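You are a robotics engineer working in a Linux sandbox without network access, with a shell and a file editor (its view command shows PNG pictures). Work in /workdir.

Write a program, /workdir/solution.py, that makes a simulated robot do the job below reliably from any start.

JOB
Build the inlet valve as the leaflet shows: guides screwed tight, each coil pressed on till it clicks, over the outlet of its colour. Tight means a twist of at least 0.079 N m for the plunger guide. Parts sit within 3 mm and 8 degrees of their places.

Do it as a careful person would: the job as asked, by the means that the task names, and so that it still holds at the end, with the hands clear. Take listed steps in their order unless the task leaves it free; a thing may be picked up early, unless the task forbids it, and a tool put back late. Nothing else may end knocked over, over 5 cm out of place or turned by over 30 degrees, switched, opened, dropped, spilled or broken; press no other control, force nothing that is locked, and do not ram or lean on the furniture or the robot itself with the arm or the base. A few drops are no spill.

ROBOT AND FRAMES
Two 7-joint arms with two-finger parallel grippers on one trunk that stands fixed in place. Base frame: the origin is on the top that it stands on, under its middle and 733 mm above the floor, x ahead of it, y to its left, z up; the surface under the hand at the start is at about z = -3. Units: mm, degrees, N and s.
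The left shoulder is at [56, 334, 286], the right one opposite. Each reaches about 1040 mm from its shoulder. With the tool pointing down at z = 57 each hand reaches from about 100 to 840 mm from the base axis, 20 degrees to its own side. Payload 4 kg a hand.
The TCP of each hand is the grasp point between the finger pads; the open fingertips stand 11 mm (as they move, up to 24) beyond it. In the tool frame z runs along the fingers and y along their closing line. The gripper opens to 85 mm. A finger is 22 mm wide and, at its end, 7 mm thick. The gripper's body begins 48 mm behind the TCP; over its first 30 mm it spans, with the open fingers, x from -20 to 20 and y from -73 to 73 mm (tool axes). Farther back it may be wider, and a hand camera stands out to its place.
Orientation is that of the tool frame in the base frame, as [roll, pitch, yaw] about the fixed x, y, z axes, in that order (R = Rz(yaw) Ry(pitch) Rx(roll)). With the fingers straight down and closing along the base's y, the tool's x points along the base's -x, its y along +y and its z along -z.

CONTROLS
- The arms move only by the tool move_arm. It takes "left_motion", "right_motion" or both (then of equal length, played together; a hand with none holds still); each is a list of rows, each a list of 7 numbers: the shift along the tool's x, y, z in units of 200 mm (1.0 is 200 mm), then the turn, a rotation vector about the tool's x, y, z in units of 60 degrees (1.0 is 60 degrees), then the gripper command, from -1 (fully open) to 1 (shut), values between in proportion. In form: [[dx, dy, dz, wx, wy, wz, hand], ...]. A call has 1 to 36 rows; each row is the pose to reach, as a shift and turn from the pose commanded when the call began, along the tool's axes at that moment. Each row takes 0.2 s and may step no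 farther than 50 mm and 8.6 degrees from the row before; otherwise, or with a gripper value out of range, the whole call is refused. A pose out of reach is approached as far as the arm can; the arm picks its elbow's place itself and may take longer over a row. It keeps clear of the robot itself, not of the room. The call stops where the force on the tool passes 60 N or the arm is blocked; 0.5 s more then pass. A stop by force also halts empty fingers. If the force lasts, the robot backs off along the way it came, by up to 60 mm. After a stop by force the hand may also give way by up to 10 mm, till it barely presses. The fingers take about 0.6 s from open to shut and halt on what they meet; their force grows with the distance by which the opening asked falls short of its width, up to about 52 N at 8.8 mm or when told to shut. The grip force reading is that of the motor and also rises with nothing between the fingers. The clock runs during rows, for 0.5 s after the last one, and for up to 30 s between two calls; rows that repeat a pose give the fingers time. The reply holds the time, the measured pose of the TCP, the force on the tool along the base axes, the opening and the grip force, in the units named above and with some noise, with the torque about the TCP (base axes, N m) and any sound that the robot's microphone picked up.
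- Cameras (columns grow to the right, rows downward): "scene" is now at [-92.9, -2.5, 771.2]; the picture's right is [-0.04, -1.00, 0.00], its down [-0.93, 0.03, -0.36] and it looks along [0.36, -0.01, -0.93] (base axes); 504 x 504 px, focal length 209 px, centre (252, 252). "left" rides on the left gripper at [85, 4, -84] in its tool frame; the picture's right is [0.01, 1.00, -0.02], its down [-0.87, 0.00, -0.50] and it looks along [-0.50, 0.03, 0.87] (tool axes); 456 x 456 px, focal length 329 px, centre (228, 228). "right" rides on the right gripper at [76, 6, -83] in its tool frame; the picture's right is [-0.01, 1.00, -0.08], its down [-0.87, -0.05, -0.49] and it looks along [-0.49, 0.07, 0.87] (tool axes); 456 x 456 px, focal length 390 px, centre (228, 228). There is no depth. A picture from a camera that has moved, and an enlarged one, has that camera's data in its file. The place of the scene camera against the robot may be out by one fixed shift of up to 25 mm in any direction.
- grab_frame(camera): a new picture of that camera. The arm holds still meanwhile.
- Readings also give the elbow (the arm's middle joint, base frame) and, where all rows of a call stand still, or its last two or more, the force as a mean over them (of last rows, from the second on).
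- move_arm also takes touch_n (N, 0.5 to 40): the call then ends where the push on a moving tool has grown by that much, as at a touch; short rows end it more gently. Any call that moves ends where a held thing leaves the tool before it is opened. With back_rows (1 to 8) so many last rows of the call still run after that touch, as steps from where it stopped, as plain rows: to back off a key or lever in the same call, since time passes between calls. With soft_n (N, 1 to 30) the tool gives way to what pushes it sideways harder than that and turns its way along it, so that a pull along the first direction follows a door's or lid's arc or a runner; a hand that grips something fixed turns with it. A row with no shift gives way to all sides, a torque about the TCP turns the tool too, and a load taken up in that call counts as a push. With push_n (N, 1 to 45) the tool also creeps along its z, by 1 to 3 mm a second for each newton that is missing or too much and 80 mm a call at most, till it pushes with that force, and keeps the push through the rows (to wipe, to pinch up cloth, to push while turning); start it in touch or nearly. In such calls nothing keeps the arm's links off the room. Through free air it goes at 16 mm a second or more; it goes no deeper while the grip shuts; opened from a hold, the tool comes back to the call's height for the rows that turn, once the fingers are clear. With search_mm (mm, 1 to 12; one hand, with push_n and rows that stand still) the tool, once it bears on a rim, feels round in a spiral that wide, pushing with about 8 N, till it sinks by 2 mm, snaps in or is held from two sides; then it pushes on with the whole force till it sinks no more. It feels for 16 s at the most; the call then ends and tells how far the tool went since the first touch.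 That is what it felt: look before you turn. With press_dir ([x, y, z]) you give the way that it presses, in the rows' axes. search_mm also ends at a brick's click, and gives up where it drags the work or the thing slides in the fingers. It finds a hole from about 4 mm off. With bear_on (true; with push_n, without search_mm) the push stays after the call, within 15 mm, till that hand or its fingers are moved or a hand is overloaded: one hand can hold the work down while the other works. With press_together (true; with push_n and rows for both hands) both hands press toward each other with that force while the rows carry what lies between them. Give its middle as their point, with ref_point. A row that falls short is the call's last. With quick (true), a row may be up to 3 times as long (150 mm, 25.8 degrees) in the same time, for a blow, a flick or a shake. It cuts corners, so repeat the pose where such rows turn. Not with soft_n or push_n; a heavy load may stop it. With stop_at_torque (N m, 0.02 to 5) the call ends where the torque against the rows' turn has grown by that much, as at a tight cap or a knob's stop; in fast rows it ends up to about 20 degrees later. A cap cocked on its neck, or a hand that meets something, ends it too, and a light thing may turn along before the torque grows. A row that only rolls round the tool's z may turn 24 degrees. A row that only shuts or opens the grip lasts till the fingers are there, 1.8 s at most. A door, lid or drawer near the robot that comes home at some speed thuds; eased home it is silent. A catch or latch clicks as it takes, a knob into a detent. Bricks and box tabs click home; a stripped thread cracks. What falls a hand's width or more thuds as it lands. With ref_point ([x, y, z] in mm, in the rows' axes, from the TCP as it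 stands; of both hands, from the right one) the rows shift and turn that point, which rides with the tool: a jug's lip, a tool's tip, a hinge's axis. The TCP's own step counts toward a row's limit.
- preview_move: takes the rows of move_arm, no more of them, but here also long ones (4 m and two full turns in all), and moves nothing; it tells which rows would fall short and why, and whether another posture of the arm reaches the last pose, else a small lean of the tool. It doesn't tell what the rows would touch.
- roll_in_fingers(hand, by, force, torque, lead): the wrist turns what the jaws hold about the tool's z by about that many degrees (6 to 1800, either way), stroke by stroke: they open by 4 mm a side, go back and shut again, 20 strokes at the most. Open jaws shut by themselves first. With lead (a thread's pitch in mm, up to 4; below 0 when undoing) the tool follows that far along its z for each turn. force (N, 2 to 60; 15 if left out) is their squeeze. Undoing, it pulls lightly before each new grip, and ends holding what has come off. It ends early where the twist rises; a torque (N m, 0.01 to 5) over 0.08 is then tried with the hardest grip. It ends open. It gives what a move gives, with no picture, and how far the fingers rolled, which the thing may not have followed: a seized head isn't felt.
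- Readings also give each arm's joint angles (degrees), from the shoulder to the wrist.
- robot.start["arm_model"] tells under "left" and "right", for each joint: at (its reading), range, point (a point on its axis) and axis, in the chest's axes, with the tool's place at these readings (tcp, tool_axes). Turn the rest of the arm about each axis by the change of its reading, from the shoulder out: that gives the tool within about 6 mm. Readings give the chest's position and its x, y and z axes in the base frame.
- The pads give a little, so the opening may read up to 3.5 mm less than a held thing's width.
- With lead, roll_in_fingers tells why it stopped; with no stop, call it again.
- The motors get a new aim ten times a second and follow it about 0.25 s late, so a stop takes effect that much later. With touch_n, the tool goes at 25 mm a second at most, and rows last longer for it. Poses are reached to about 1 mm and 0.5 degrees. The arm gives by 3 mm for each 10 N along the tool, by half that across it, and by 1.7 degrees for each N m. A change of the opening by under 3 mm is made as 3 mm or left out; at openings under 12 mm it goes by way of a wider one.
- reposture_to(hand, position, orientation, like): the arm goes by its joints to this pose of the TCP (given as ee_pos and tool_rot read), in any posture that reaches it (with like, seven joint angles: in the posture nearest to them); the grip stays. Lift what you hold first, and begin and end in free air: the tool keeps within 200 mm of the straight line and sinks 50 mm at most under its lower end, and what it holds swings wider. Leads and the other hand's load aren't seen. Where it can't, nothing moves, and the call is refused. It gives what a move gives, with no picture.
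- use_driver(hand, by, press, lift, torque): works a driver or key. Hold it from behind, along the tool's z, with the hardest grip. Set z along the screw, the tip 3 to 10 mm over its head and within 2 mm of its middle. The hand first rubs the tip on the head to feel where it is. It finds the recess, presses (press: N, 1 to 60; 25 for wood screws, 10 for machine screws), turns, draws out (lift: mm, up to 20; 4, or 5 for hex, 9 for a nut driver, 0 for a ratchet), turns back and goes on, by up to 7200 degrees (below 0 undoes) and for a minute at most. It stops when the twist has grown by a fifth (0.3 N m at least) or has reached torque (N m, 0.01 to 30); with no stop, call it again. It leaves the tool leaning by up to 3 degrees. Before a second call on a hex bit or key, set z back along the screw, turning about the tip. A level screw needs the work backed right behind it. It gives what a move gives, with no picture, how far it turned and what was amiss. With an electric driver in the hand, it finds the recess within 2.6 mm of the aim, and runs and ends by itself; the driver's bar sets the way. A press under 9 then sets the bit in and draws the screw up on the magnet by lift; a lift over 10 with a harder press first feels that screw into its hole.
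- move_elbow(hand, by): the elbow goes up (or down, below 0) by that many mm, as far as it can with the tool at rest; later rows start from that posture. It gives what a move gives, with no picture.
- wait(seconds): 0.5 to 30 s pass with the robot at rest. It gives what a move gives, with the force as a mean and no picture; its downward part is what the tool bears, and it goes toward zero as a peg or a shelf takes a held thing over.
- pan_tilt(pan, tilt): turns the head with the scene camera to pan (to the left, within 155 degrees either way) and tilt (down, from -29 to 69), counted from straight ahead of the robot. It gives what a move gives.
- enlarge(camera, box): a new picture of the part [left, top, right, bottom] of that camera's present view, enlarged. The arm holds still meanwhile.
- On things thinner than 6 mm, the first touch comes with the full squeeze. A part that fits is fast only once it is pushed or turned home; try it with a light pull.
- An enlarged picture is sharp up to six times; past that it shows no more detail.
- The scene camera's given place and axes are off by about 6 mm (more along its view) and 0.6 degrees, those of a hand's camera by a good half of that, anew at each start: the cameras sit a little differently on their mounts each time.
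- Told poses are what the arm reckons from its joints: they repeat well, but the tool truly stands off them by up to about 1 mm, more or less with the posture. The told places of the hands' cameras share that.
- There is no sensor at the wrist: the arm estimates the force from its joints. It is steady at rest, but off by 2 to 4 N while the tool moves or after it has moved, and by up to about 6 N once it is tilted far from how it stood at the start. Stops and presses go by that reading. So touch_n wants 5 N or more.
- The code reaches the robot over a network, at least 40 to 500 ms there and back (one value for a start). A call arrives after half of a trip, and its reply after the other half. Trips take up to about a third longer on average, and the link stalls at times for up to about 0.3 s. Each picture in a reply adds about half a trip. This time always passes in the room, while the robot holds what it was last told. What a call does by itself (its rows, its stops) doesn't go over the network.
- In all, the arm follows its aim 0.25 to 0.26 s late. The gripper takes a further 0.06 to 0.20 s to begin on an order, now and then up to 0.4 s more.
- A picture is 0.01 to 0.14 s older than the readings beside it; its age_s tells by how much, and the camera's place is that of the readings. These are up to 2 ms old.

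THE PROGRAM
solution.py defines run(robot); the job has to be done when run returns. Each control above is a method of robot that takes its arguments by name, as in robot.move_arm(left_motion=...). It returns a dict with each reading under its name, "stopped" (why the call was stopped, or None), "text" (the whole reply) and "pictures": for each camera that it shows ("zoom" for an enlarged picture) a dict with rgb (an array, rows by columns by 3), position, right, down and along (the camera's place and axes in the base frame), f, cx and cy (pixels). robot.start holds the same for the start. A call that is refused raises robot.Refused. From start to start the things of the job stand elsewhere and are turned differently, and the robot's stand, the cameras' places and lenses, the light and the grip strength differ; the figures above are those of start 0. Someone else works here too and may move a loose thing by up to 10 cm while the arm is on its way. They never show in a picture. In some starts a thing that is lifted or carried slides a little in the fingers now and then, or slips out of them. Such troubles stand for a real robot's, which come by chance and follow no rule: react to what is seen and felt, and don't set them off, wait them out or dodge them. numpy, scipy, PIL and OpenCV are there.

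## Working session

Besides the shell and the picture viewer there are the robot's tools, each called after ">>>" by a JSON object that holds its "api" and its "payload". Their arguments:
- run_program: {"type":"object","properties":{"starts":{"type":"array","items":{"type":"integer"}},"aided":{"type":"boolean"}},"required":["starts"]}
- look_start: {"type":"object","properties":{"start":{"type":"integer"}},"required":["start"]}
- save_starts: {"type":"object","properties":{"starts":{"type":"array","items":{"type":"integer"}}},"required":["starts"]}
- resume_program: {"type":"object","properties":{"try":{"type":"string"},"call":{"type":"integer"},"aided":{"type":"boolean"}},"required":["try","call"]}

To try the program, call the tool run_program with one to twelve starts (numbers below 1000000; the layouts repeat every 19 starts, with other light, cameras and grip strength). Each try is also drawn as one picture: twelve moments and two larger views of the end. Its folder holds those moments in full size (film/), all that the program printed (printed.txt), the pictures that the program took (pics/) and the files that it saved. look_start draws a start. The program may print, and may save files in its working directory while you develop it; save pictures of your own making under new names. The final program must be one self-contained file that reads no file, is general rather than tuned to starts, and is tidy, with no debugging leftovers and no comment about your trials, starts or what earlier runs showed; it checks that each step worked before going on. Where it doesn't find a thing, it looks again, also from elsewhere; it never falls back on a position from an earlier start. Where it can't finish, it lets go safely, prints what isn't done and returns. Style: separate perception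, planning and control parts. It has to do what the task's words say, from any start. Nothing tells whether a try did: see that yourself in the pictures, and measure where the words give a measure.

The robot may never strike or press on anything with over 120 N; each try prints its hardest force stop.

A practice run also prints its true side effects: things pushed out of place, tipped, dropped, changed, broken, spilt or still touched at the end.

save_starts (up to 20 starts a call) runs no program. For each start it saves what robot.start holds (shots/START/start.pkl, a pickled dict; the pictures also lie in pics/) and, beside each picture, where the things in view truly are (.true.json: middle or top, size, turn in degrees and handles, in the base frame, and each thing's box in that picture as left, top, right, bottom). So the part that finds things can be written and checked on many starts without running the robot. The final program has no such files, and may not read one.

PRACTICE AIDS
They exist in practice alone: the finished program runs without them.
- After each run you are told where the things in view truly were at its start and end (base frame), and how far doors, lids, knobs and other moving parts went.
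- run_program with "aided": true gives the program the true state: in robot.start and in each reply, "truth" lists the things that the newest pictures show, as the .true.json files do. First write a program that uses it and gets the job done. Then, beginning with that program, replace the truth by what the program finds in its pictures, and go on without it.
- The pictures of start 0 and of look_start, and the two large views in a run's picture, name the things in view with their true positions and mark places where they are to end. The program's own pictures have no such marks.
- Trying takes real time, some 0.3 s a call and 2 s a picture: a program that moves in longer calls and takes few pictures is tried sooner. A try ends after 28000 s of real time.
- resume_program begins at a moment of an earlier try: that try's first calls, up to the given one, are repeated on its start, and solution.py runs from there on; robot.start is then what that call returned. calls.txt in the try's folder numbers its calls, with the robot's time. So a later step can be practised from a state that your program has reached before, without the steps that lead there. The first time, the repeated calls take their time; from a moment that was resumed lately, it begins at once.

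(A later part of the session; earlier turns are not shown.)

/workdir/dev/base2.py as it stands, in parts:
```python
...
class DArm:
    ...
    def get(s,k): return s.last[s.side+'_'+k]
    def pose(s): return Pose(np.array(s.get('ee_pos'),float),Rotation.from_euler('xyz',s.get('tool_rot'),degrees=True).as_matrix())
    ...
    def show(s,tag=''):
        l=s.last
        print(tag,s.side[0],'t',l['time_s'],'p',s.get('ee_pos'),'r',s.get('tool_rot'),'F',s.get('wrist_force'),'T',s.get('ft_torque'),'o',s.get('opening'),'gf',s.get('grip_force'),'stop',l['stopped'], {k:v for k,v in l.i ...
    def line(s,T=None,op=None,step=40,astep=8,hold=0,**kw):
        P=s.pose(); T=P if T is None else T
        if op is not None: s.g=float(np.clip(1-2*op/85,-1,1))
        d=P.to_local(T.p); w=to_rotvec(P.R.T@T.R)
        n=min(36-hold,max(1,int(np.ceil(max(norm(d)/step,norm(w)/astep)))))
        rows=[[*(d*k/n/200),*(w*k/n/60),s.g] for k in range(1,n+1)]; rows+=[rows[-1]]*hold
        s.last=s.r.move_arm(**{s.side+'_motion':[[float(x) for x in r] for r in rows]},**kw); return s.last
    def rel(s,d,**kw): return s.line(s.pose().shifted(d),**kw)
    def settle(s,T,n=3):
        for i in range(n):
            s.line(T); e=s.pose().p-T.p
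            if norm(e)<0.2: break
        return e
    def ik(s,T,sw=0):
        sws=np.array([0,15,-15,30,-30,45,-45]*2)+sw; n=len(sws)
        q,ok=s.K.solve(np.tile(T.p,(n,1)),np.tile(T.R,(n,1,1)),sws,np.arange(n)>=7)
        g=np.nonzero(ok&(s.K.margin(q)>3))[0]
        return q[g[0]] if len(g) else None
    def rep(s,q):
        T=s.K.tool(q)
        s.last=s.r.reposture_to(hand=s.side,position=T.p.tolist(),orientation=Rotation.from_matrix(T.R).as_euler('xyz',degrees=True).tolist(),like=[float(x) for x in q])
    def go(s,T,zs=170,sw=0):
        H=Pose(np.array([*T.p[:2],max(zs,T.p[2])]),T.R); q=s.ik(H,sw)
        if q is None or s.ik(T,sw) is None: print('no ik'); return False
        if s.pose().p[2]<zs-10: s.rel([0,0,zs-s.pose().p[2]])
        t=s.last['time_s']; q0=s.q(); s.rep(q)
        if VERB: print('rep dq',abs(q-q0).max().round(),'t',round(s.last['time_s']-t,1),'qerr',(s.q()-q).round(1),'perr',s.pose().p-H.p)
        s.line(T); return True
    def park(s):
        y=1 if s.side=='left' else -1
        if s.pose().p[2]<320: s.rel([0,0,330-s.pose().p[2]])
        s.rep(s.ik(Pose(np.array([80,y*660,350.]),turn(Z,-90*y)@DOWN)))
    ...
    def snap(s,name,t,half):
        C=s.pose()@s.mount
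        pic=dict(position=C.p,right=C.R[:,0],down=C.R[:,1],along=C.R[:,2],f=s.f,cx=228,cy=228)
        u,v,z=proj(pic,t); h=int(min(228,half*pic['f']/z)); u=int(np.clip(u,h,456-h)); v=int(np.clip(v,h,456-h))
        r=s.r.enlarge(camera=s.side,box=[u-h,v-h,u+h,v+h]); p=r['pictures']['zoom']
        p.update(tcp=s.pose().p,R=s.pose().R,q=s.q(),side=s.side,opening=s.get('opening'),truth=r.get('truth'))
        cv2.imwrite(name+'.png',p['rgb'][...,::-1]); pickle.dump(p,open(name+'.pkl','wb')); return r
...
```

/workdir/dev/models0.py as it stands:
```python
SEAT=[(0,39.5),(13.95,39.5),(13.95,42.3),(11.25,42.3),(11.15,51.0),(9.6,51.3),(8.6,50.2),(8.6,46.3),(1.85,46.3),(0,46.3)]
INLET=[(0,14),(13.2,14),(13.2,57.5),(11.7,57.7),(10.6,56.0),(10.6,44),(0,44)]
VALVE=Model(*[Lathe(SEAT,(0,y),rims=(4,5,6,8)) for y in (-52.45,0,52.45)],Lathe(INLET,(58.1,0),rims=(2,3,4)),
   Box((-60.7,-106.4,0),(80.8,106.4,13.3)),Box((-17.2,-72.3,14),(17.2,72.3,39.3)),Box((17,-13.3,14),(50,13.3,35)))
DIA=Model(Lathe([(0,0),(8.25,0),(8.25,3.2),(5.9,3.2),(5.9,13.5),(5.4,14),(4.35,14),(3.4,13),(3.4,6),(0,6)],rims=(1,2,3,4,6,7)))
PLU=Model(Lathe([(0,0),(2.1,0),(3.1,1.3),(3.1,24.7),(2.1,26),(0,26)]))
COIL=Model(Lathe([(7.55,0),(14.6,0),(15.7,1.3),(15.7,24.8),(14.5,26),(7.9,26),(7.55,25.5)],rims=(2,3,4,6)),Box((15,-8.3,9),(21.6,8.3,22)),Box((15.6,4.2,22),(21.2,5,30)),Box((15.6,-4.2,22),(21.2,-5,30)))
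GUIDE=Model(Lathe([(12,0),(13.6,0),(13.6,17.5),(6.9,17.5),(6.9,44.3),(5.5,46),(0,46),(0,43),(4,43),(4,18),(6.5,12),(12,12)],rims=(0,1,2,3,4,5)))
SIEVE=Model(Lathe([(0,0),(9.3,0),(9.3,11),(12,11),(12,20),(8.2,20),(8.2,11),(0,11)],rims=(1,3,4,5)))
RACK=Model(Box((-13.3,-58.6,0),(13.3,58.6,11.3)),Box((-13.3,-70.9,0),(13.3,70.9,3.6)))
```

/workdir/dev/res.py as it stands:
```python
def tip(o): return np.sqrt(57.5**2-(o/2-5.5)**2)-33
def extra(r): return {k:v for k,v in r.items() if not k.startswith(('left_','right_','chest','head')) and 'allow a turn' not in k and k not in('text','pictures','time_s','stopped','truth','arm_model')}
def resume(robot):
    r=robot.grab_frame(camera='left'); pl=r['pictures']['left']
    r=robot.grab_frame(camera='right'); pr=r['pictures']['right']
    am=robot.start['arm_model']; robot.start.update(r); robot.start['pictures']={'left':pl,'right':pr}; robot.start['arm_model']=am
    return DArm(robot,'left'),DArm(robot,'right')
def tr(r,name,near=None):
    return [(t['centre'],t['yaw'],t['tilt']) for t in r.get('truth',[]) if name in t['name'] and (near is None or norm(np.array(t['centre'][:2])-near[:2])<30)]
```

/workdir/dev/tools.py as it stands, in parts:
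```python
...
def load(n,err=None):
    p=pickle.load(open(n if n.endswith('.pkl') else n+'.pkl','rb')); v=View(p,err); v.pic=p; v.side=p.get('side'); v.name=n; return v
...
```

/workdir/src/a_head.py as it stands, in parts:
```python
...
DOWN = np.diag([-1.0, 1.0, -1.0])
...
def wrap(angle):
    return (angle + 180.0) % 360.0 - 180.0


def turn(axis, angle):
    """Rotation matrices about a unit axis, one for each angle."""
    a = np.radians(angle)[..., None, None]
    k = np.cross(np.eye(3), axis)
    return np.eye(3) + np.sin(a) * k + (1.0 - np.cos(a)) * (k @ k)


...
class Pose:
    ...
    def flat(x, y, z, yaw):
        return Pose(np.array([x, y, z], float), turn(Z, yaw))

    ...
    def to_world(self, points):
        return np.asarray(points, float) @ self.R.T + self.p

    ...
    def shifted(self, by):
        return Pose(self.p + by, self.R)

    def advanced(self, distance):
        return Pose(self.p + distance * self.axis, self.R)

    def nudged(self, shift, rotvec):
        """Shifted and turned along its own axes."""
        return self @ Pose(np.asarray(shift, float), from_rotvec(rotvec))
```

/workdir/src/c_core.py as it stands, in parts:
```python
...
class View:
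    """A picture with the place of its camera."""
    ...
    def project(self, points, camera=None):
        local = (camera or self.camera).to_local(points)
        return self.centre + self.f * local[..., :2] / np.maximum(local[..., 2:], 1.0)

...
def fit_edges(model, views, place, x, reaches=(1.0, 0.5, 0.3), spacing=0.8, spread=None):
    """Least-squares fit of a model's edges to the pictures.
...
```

View /workdir/dev/m.png

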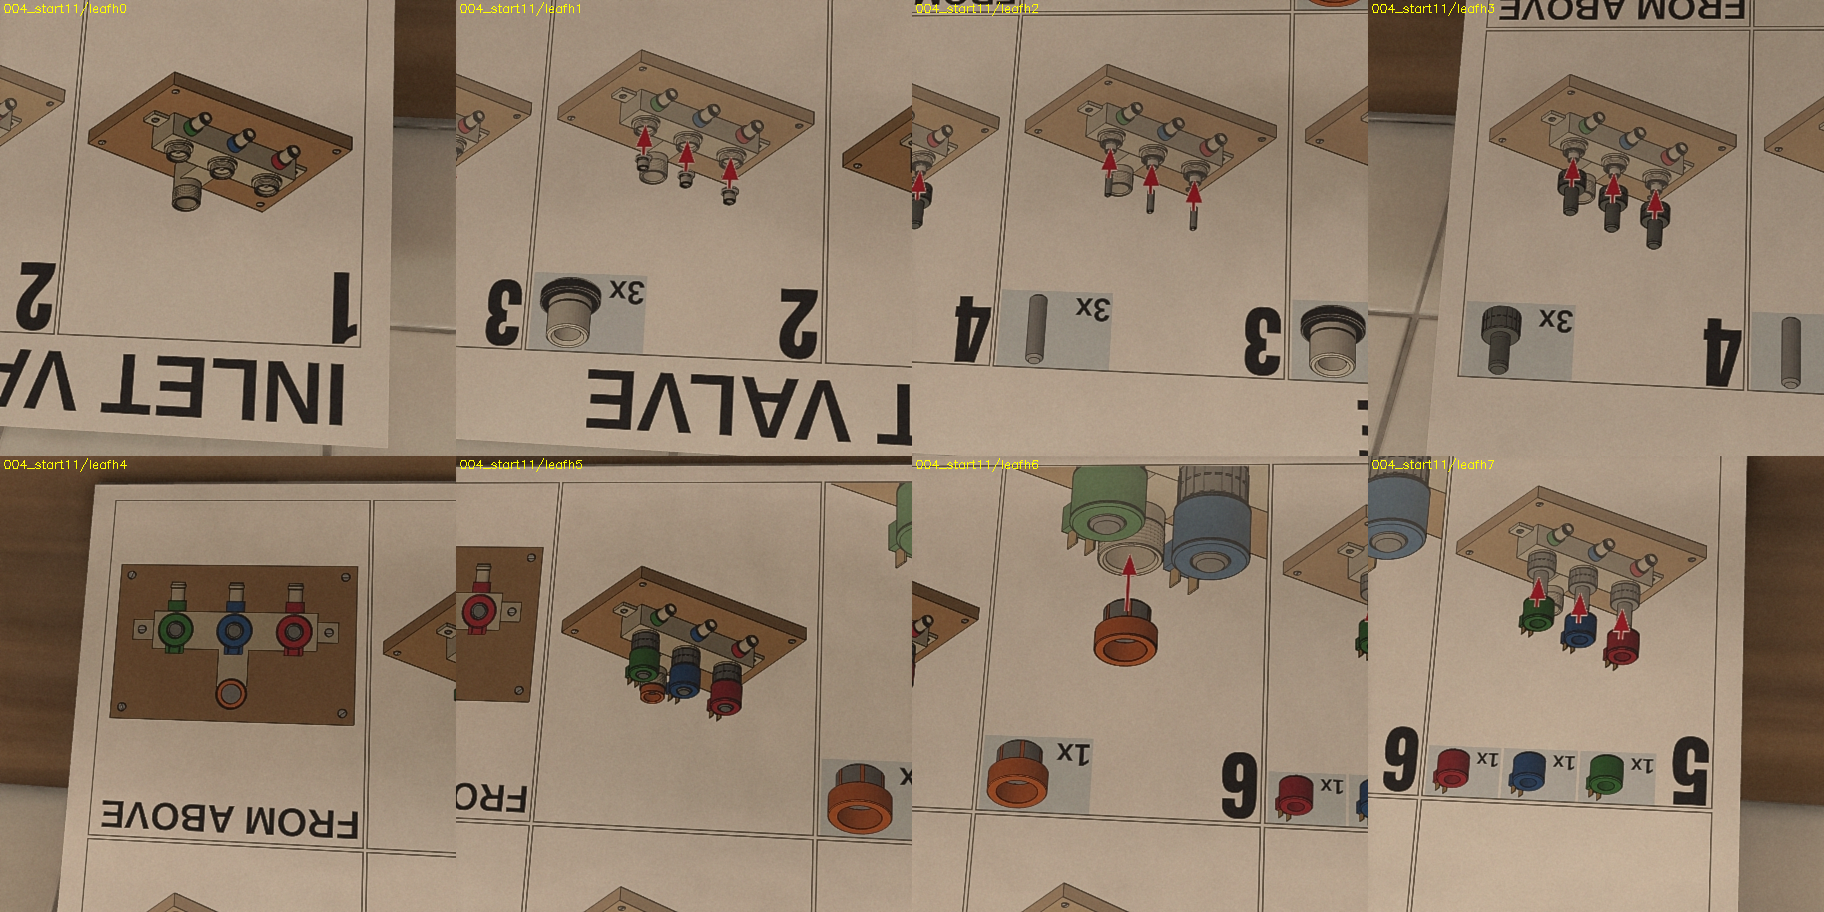

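```bash
cd /workdir; cat > dev/p9.py <<'E'
def run(robot):
    L,R=resume(robot); T0=-3.3
    EL=Pose(np.zeros(3)).nudged((-2.57,-2.57,4.11),(.13,.57,-.15))
    V=Pose.flat(382.58,-11.27,T0,-1.59); S=V.to_world([0,52.45,0]); I=V.to_world([58.1,0,0])
    def at(xy,ztip,o,yaw): return Pose(np.array([xy[0],xy[1],ztip+tip(o)]),turn(Z,yaw)@DOWN)
    R.rel([0,0,60]); R.line(op=50); R.park(); L.last=R.last; R=L; R.line(op=50)
    C=np.array([206,-181,T0])
    R.go(Pose(np.array([380,0,250.]),turn(Z,71)@DOWN))
    R.go(at(C,70,31,-19+90)); r=R.snap('d0',C+[0,0,15],35); v=View(r['pictures']['zoom'],EL); cam=v.camera
    best=None
    for yaw in (-19+90,-19-90):
        c=C[:2]-3*turn(Z,yaw)[:2,0]
        x,s=fit_edges(COIL,[v],lambda x,v:(Pose.flat(x[0],x[1],T0,x[2]),cam),[*c,yaw],reaches=(2,1,.5))
        print(x,s)
        if best is None or s>best[1]: best=(x,s)
    x=best[0]; yaw=x[2]; dyaw=0 if abs(wrap(yaw-71))<90 else 180
    print(R.settle(at(x,35,31,yaw+dyaw))); print(R.settle(at(x,T0+10,31,yaw+dyaw))); R.line(op=20,hold=4); R.show('grip')
    R.rel([0,0,100]); R.snap('d1',R.pose().advanced(15).p,35)
    y2=-1.59+dyaw
    R.go(at(S,T0+115,31,y2),zs=170); print(R.settle(at(S,T0+105,31,y2))); R.snap('d2',S+[0,0,95],40)
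    R.line(at(S,T0+66,31,y2),step=1.5,touch_n=6); R.show('touch'); print('tip z',R.pose().p[2]-tip(31)-T0)
    for F in (5,10,15,20,25,30,35,40,45):
        R.line(hold=6,push_n=F); print('push',F,'tip z',round(R.pose().p[2]-tip(31)-T0,1),R.get('wrist_force'),extra(R.last))
        if 'click' in R.last['text']: break
    R.snap('d3',S+[0,0,80],40); print(tr(R.last,'red'))
    for k in range(16):
        R.line(R.pose().shifted([0,0,2]),hold=3,step=2)
        print('up',round(R.pose().p[2]-tip(31)-T0,2),R.get('mean force'),extra(R.last))
E
cat src/a_head.py src/b_shapes.py src/c_core.py src/d_kin.py dev/models0.py dev/base2.py dev/res.py dev/p9.py > solution.py
```

```text
(no output)
```

>>> {"api": "resume_program", "payload": {"try": "013_start0", "call": 96, "aided": true}}

```text
start 0: the program ran to its end; ended at 291 s after 54 calls; force stops 0; side effects: iv coil0 is still touched; picture: runs/019_start0/film.png
truly, at the start (base frame, mm): steel plunger middle [391.0, 269.0, 14.0], turned -92.0 degrees; valve diaphragm middle [309.0, 77.0, 4.0], turned 160.0 degrees; steel plunger middle [390.0, 224.0, 14.0], turned -92.0 degrees; valve diaphragm middle [396.0, -134.0, 4.0], turned 44.0 degrees; steel plunger middle [389.0, 179.0, 14.0], turned -92.0 degrees; inlet sieve middle [184.0, -342.0, 7.0], turned -42.0 degrees; plunger guide middle [472.0, 163.0, 9.0], turned 116.0 degrees; red valve coil middle [206.0, -181.0, 10.0], turned -19.0 degrees; plunger guide middle [471.0, 398.0, 9.0], turned 136.0 degrees; blue valve coil middle [278.0, -85.0, 10.0], turned -53.0 degrees; plunger guide middle [548.0, 244.0, 9.0], turned 128.0 degrees; green valve coil middle [508.0, -16.0, 10.0], turned -87.0 degrees; inlet valve leaflet middle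 [688.0, -100.0, 129.0], turned -98.0 degrees
truly, at the end (base frame, mm): valve diaphragm middle [306.0, 3.0, 4.0], turned -71.0 degrees; inlet sieve middle [184.0, -342.0, 7.0], turned -42.0 degrees; plunger guide middle [384.0, 41.0, 63.0], turned 94.0 degrees; red valve coil middle [387.0, 41.0, 81.0], turned -92.0 degrees; plunger guide middle [471.0, 398.0, 9.0], turned 136.0 degrees; blue valve coil middle [278.0, -85.0, 10.0], turned -53.0 degrees; plunger guide middle [548.0, 244.0, 9.0], turned 128.0 degrees; inlet valve leaflet middle [688.0, -100.0, 129.0], turned -98.0 degrees
[ 205.58 -183.87   70.87] 0.8449153304100037
[ 207.18 -178.47 -109.91] 0.3123714327812195
[ 0.32 -0.43  0.18]
[-0.08  0.07 -0.12]
grip l t 232.8 p [205.1, -183.8, 30.4] r [179.8, 0.0, -108.9] F [0.5, -0.6, 0.5] T [0.12, -0.12, -0.17] o 30.0 gf 45.4 stop None {}
[-0.44  0.24  0.38]
touch l t 250.0 p [384.0, 41.4, 92.7] r [-180.0, -0.2, 178.4] F [-0.8, -0.5, 0.1] T [0.18, -0.22, -0.08] o 30.0 gf 45.8 stop stopped in row 24 (left hand): the force on the tool changed by as much as was asked; the commanded pose now lies on the row's line, as far along as the tool got {'stopped in row 24 (left hand)': "the force on the tool changed by as much as was asked; the commanded pose now lies on the row's line, as far along as the tool got"}
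tip z 72.37624173546938
push 5 tip z 72.3 [-1.5, -1.0, 3.7] {}
push 10 tip z 72.2 [-2.6, -0.4, 9.4] {}
push 15 tip z 72.1 [-2.7, 0.9, 15.6] {}
push 20 tip z 71.0 [-4.8, 2.6, 19.4] {'heard': 'snap'}
push 25 tip z 71.0 [-6.1, 4.0, 25.7] {}
push 30 tip z 70.9 [-7.1, 5.2, 29.8] {}
push 35 tip z 70.9 [-7.7, 6.2, 34.0] {}
push 40 tip z 70.9 [-8.5, 6.8, 38.0] {}
push 45 tip z 70.7 [-10.2, 8.1, 44.3] {}
[([387.0, 41.0, 71.0], -92.0, 0)]
up 70.68 [-9.51, 7.29, 40.8] {}
up 70.58 [-8.51, 6.44, 36.46] {}
up 70.58 [-7.54, 5.53, 32.24] {}
up 70.58 [-6.58, 4.76, 28.07] {}
up 70.58 [-5.64, 4.02, 23.88] {}
up 70.58 [-4.75, 3.24, 19.79] {}
up 70.58 [-3.79, 2.39, 15.52] {}
up 70.58 [-2.86, 1.57, 11.28] {}
up 70.58 [-1.92, 0.73, 7.04] {}
up 70.58 [-0.95, -0.08, 2.78] {}
up 70.58 [-0.38, -2.16, -1.01] {}
up 70.58 [0.55, -3.27, -5.31] {}
up 70.58 [1.52, -4.14, -9.55] {}
up 70.58 [2.51, -4.99, -13.83] {}
up 70.58 [3.43, -5.84, -17.94] {}
up 81.38 [2.2, -4.63, -13.46] {'heard': 'pop'}
```

```bash
cd /workdir; cut -c1-300 runs/019_start0/printed.txt
```

```text
[ 205.58 -183.87   70.87] 0.8449153304100037
[ 207.18 -178.47 -109.91] 0.3123714327812195
[ 0.32 -0.43  0.18]
[-0.08  0.07 -0.12]
grip l t 232.8 p [205.1, -183.8, 30.4] r [179.8, 0.0, -108.9] F [0.5, -0.6, 0.5] T [0.12, -0.12, -0.17] o 30.0 gf 45.4 stop None {}
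[-0.44  0.24  0.38]
touch l t 250.0 p [384.0, 41.4, 92.7] r [-180.0, -0.2, 178.4] F [-0.8, -0.5, 0.1] T [0.18, -0.22, -0.08] o 30.0 gf 45.8 stop stopped in row 24 (left hand): the force on the tool changed by as much as was asked; the commanded pose now lies on the row's line, as far along as the tool got {'stopped in 
tip z 72.37624173546938
push 5 tip z 72.3 [-1.5, -1.0, 3.7] {}
push 10 tip z 72.2 [-2.6, -0.4, 9.4] {}
push 15 tip z 72.1 [-2.7, 0.9, 15.6] {}
push 20 tip z 71.0 [-4.8, 2.6, 19.4] {'heard': 'snap'}
push 25 tip z 71.0 [-6.1, 4.0, 25.7] {}
push 30 tip z 70.9 [-7.1, 5.2, 29.8] {}
push 35 tip z 70.9 [-7.7, 6.2, 34.0] {}
push 40 tip z 70.9 [-8.5, 6.8, 38.0] {}
push 45 tip z 70.7 [-10.2, 8.1, 44.3] {}
[([387.0, 41.0, 71.0], -92.0, 0)]
up 70.68 [-9.51, 7.29, 40.8] {}
up 70.58 [-8.51, 6.44, 36.46] {}
up 70.58 [-7.54, 5.53, 32.24] {}
up 70.58 [-6.58, 4.76, 28.07] {}
up 70.58 [-5.64, 4.02, 23.88] {}
up 70.58 [-4.75, 3.24, 19.79] {}
up 70.58 [-3.79, 2.39, 15.52] {}
up 70.58 [-2.86, 1.57, 11.28] {}
up 70.58 [-1.92, 0.73, 7.04] {}
up 70.58 [-0.95, -0.08, 2.78] {}
up 70.58 [-0.38, -2.16, -1.01] {}
up 70.58 [0.55, -3.27, -5.31] {}
up 70.58 [1.52, -4.14, -9.55] {}
up 70.58 [2.51, -4.99, -13.83] {}
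up 70.58 [3.43, -5.84, -17.94] {}
up 81.38 [2.2, -4.63, -13.46] {'heard': 'pop'}
```

```bash
cd /workdir; python - <<'E'
import pickle,glob,numpy as np
for s in (0,3,7,11,14,19,38):
    st=pickle.load(open(f'shots/{s}/start.pkl','rb')); p=st['pictures']['scene']
    print(s,st['head pan, tilt'],p['position'],p['f'],p['rgb'].shape,st['left_ee_pos'],st['right_ee_pos'],p.keys())
print(st['arm_model']['left']['range'],st['arm_model']['right']['range'])
E
cat > dev/p12.py <<'E'
import time
def run(robot):
    t0=time.time()
    L=DArm(robot,'left'); R=DArm(robot,'right')
    for A,y in ((L,1),(R,-1)):
        A.rel([0,0,max(0,390-A.pose().p[2])])
        A.rep(A.ik(Pose(np.array([80,y*660,380.]),turn(Z,-90*y)@DOWN)))
    print('park',time.time()-t0,R.last['time_s'])
    r=robot.grab_frame(camera='scene'); pic=r['pictures']['scene']; v=View(pic)
    px=v.project(np.array([[x,y,0] for x in (-170,720) for y in (-540,540)]))
    b=int(round(504*v.f/1100)); lo,hi=px.min(0),px.max(0); n=np.ceil((hi-lo)/b-0.2).astype(int); o=np.clip(np.rint((lo+hi-n*b)/2),0,504-n*b).astype(int)
    tiles=[[robot.enlarge(camera='scene',box=[int(o[0]+i*b),int(o[1]+j*b),int(o[0]+i*b+b),int(o[1]+j*b+b)]) for i in range(n[0])] for j in range(n[1])]
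    m=dict(tiles[0][0]['pictures']['zoom']); m['rgb']=np.vstack([np.hstack([t['pictures']['zoom']['rgb'] for t in row]) for row in tiles])
    truth={}
    for t in [r]+sum(tiles,[]):
        for x in t.get('truth',[]): truth[(x['name'],*x['centre'])]=x
    m['truth']=list(truth.values()); m['base']=pic; m['reading']={k:x for k,x in r.items() if k!='pictures'}; m['arm_model']=robot.start['arm_model']
    print(n,b,len(m['truth']),time.time()-t0)
    pickle.dump(m,open('mosaic.pkl','wb')); cv2.imwrite('mosaic.jpg',m['rgb'][...,::-1])
E
cat src/a_head.py src/b_shapes.py src/c_core.py src/d_kin.py dev/models0.py dev/base2.py dev/res.py dev/p12.py > solution.py
```

```text
0 [-2.1, 68.8] [-92.9  -2.5 771.2] 208.7 (504, 504, 3) [396.7, 232.8, 324.6] [437.5, -141.7, 328.9] dict_keys(['position', 'right', 'down', 'along', 'f', 'cx', 'cy', 'age_s', 'rgb'])
3 [-20.7, 65.5] [-91.9 -25.7 775.1] 189.5 (504, 504, 3) [434.5, 152.4, 273.0] [440.1, -134.7, 340.1] dict_keys(['position', 'right', 'down', 'along', 'f', 'cx', 'cy', 'age_s', 'rgb'])
7 [4.6, 67.2] [-90.4   5.6 773. ] 219.6 (504, 504, 3) [457.2, 294.2, 271.0] [455.2, -65.7, 288.0] dict_keys(['position', 'right', 'down', 'along', 'f', 'cx', 'cy', 'age_s', 'rgb'])
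11 [2.2, 68.8] [-92.9   2.6 771.2] 250.8 (504, 504, 3) [411.1, 205.9, 343.3] [424.0, -178.6, 314.3] dict_keys(['position', 'right', 'down', 'along', 'f', 'cx', 'cy', 'age_s', 'rgb'])
14 [-2.9, 68.6] [-92.7  -3.5 771.4] 218.6 (504, 504, 3) [439.4, 135.4, 347.1] [385.9, -250.2, 355.0] dict_keys(['position', 'right', 'down', 'along', 'f', 'cx', 'cy', 'age_s', 'rgb'])
19 [2.1, 59.3] [-76.8   3.1 783.7] 216.4 (504, 504, 3) [414.5, 199.2, 337.8] [438.9, -137.4, 279.6] dict_keys(['position', 'right', 'down', 'along', 'f', 'cx', 'cy', 'age_s', 'rgb'])
38 [1.0, 62.4] [-81.8   1.4 779.4] 254.9 (504, 504, 3) [338.7, 162.2, 363.6] [436.8, -143.4, 350.9] dict_keys(['position', 'right', 'down', 'along', 'f', 'cx', 'cy', 'age_s', 'rgb'])
[[-175.0, 175.0], [-126.0, 126.0], [-175.0, 175.0], [2.0, 145.0], [-175.0, 175.0], [-117.0, 117.0], [-175.0, 175.0]] [[-175.0, 175.0], [-126.0, 126.0], [-175.0, 175.0], [2.0, 145.0], [-175.0, 175.0], [-117.0, 117.0], [-175.0, 175.0]]
```

>>> {"api": "run_program", "payload": {"starts": [95,96,97,98], "aided": true}}

```text
start 95: the program ran to its end; ended at 20 s after 17 calls; force stops 0; side effects: none; picture: runs/020_start95/film.png
truly, at the start (base frame, mm): steel plunger middle [391.0, 269.0, 14.0], turned -92.0 degrees; steel plunger middle [390.0, 224.0, 14.0], turned -92.0 degrees; valve diaphragm middle [396.0, -134.0, 4.0], turned 44.0 degrees; steel plunger middle [388.0, 179.0, 14.0], turned -92.0 degrees; inlet sieve middle [184.0, -342.0, 7.0], turned -42.0 degrees; plunger guide middle [472.0, 163.0, 9.0], turned 116.0 degrees; red valve coil middle [207.0, -181.0, 10.0], turned -19.0 degrees; plunger guide middle [471.0, 398.0, 9.0], turned 136.0 degrees; blue valve coil middle [278.0, -85.0, 10.0],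 turned -53.0 degrees; plunger guide middle [548.0, 244.0, 9.0], turned 128.0 degrees; green valve coil middle [508.0, -16.0, 10.0], turned -87.0 degrees; inlet valve leaflet middle [688.0, -100.0, 129.0], turned -98.0 degrees
truly, at the end (base frame, mm): steel plunger middle [391.0, 269.0, 14.0], turned -92.0 degrees; steel plunger middle [390.0, 224.0, 14.0], turned -92.0 degrees; steel plunger middle [388.0, 179.0, 14.0], turned -92.0 degrees; inlet sieve middle [184.0, -342.0, 7.0], turned -42.0 degrees; plunger guide middle [472.0, 163.0, 9.0], turned 116.0 degrees; red valve coil middle [207.0, -181.0, 10.0], turned -19.0 degrees; plunger guide middle [471.0, 398.0, 9.0], turned 136.0 degrees; blue valve coil middle [278.0, -85.0, 10.0], turned -53.0 degrees; plunger guide middle [548.0, 244.0, 9.0], turned 128.0 degrees; green valve coil middle [508.0, -16.0, 10.0], turned -87.0 degrees
park 9.013448715209961 18.6
[4 3] 87 13 14.083837032318115

start 96: the program ran to its end; ended at 19 s after 17 calls; force stops 0; side effects: none; picture: runs/020_start96/film.png
truly, at the start (base frame, mm): valve diaphragm middle [362.0, 128.0, 5.0], turned 53.0 degrees; valve diaphragm middle [330.0, 287.0, 5.0], turned -123.0 degrees; plunger guide middle [367.0, 19.0, 10.0], turned -83.0 degrees; red valve coil middle [340.0, -176.0, 11.0], turned -174.0 degrees; plunger guide middle [118.0, 253.0, 10.0], turned 45.0 degrees; blue valve coil middle [248.0, -184.0, 11.0], turned -168.0 degrees; plunger guide middle [491.0, 245.0, 10.0], turned 25.0 degrees; green valve coil middle [307.0, -239.0, 11.0], turned -47.0 degrees; inlet valve leaflet middle [581.0, -86.0, 131.0], turned -88.0 degrees
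truly, at the end (base frame, mm): valve diaphragm middle [362.0, 128.0, 5.0], turned 53.0 degrees; valve diaphragm middle [330.0, 287.0, 5.0], turned -123.0 degrees; inlet sieve middle [205.0, -465.0, 8.0], turned -1.0 degrees; plunger guide middle [367.0, 19.0, 10.0], turned -83.0 degrees; red valve coil middle [340.0, -176.0, 11.0], turned -174.0 degrees; plunger guide middle [118.0, 253.0, 10.0], turned 45.0 degrees; blue valve coil middle [248.0, -184.0, 11.0], turned -168.0 degrees; plunger guide middle [491.0, 245.0, 10.0], turned 25.0 degrees; green valve coil middle [307.0, -239.0, 11.0], turned -47.0 degrees
park 8.618987560272217 18.3
[4 3] 87 13 13.27172565460205

start 97: the program ran to its end; ended at 21 s after 17 calls; force stops 0; side effects: none; picture: runs/020_start97/film.png
truly, at the start (base frame, mm): valve diaphragm middle [386.0, 343.0, 1.0], turned 90.0 degrees; steel plunger middle [351.0, 245.0, 11.0], turned -99.0 degrees; valve diaphragm middle [366.0, 74.0, 1.0], turned 6.0 degrees; steel plunger middle [345.0, 200.0, 11.0], turned -99.0 degrees; steel plunger middle [337.0, 137.0, 11.0], turned -95.0 degrees; plunger guide middle [474.0, 174.0, 5.0], turned 146.0 degrees; red valve coil middle [71.0, -74.0, 7.0], turned 46.0 degrees; plunger guide middle [591.0, 180.0, 5.0], turned 153.0 degrees; blue valve coil middle [177.0, -234.0, 7.0], turned -17.0 degrees; plunger guide middle [413.0, -127.0, 5.0], turned -60.0 degrees; green valve coil middle [267.0, -328.0, 7.0], turned -158.0 degrees; inlet valve leaflet middle [620.0, -139.0, 126.0], turned -98.0 degrees
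truly, at the end (base frame, mm): valve diaphragm middle [386.0, 343.0, 1.0], turned 90.0 degrees; steel plunger middle [351.0, 245.0, 11.0], turned -99.0 degrees; valve diaphragm middle [366.0, 74.0, 1.0], turned 6.0 degrees; steel plunger middle [345.0, 200.0, 11.0], turned -99.0 degrees; valve diaphragm middle [201.0, -33.0, 1.0], turned 143.0 degrees; steel plunger middle [337.0, 137.0, 11.0], turned -95.0 degrees; plunger guide middle [474.0, 174.0, 5.0], turned 146.0 degrees; red valve coil middle [71.0, -74.0, 7.0], turned 46.0 degrees; plunger guide middle [591.0, 180.0, 5.0], turned 153.0 degrees; blue valve coil middle [177.0, -234.0, 7.0], turned -17.0 degrees; plunger guide middle [413.0, -127.0, 5.0], turned -60.0 degrees; green valve coil middle [267.0, -328.0, 7.0], turned -158.0 degrees
park 8.810861110687256 19.6
[4 3] 88 13 13.73343014717102

start 98: the program ran to its end; ended at 17 s after 17 calls; force stops 0; side effects: none; picture: runs/020_start98/film.png
truly, at the start (base frame, mm): steel plunger middle [393.0, 130.0, 13.0], turned -136.0 degrees; valve diaphragm middle [521.0, 167.0, 3.0], turned -8.0 degrees; steel plunger middle [361.0, 99.0, 13.0], turned -136.0 degrees; steel plunger middle [328.0, 68.0, 13.0], turned -136.0 degrees; inlet sieve middle [436.0, 196.0, 6.0], turned 125.0 degrees; plunger guide middle [325.0, -65.0, 8.0], turned 66.0 degrees; plunger guide middle [406.0, -37.0, 8.0], turned -110.0 degrees; blue valve coil middle [63.0, -224.0, 9.0], turned 90.0 degrees; plunger guide middle [134.0, 13.0, 8.0], turned -156.0 degrees; green valve coil middle [196.0, -237.0, 9.0], turned 52.0 degrees; inlet valve leaflet middle [355.0, -355.0, 128.0], turned -134.0 degrees
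truly, at the end (base frame, mm): steel plunger middle [393.0, 130.0, 13.0], turned -136.0 degrees; valve diaphragm middle [521.0, 167.0, 3.0], turned -8.0 degrees; steel plunger middle [361.0, 99.0, 13.0], turned -136.0 degrees; steel plunger middle [328.0, 68.0, 13.0], turned -136.0 degrees; inlet sieve middle [436.0, 196.0, 6.0], turned 125.0 degrees; plunger guide middle [325.0, -65.0, 8.0], turned 66.0 degrees; plunger guide middle [406.0, -37.0, 8.0], turned -110.0 degrees; blue valve coil middle [63.0, -224.0, 9.0], turned 90.0 degrees; plunger guide middle [134.0, 13.0, 8.0], turned -156.0 degrees; green valve coil middle [196.0, -237.0, 9.0], turned 52.0 degrees; inlet valve leaflet middle [355.0, -355.0, 128.0], turned -134.0 degrees
park 7.378918409347534 15.2
[4 3] 89 14 12.668572902679443
```

```bash
cd /workdir; ls runs | tail -5; cat runs/*_start9[5-8]/printed.txt
```

```text
019_start0
020_start95
020_start96
020_start97
020_start98
park 9.013448715209961 18.6
[4 3] 87 13 14.083837032318115
park 8.618987560272217 18.3
[4 3] 87 13 13.27172565460205
park 8.810861110687256 19.6
[4 3] 88 13 13.73343014717102
park 7.378918409347534 15.2
[4 3] 89 14 12.668572902679443
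```

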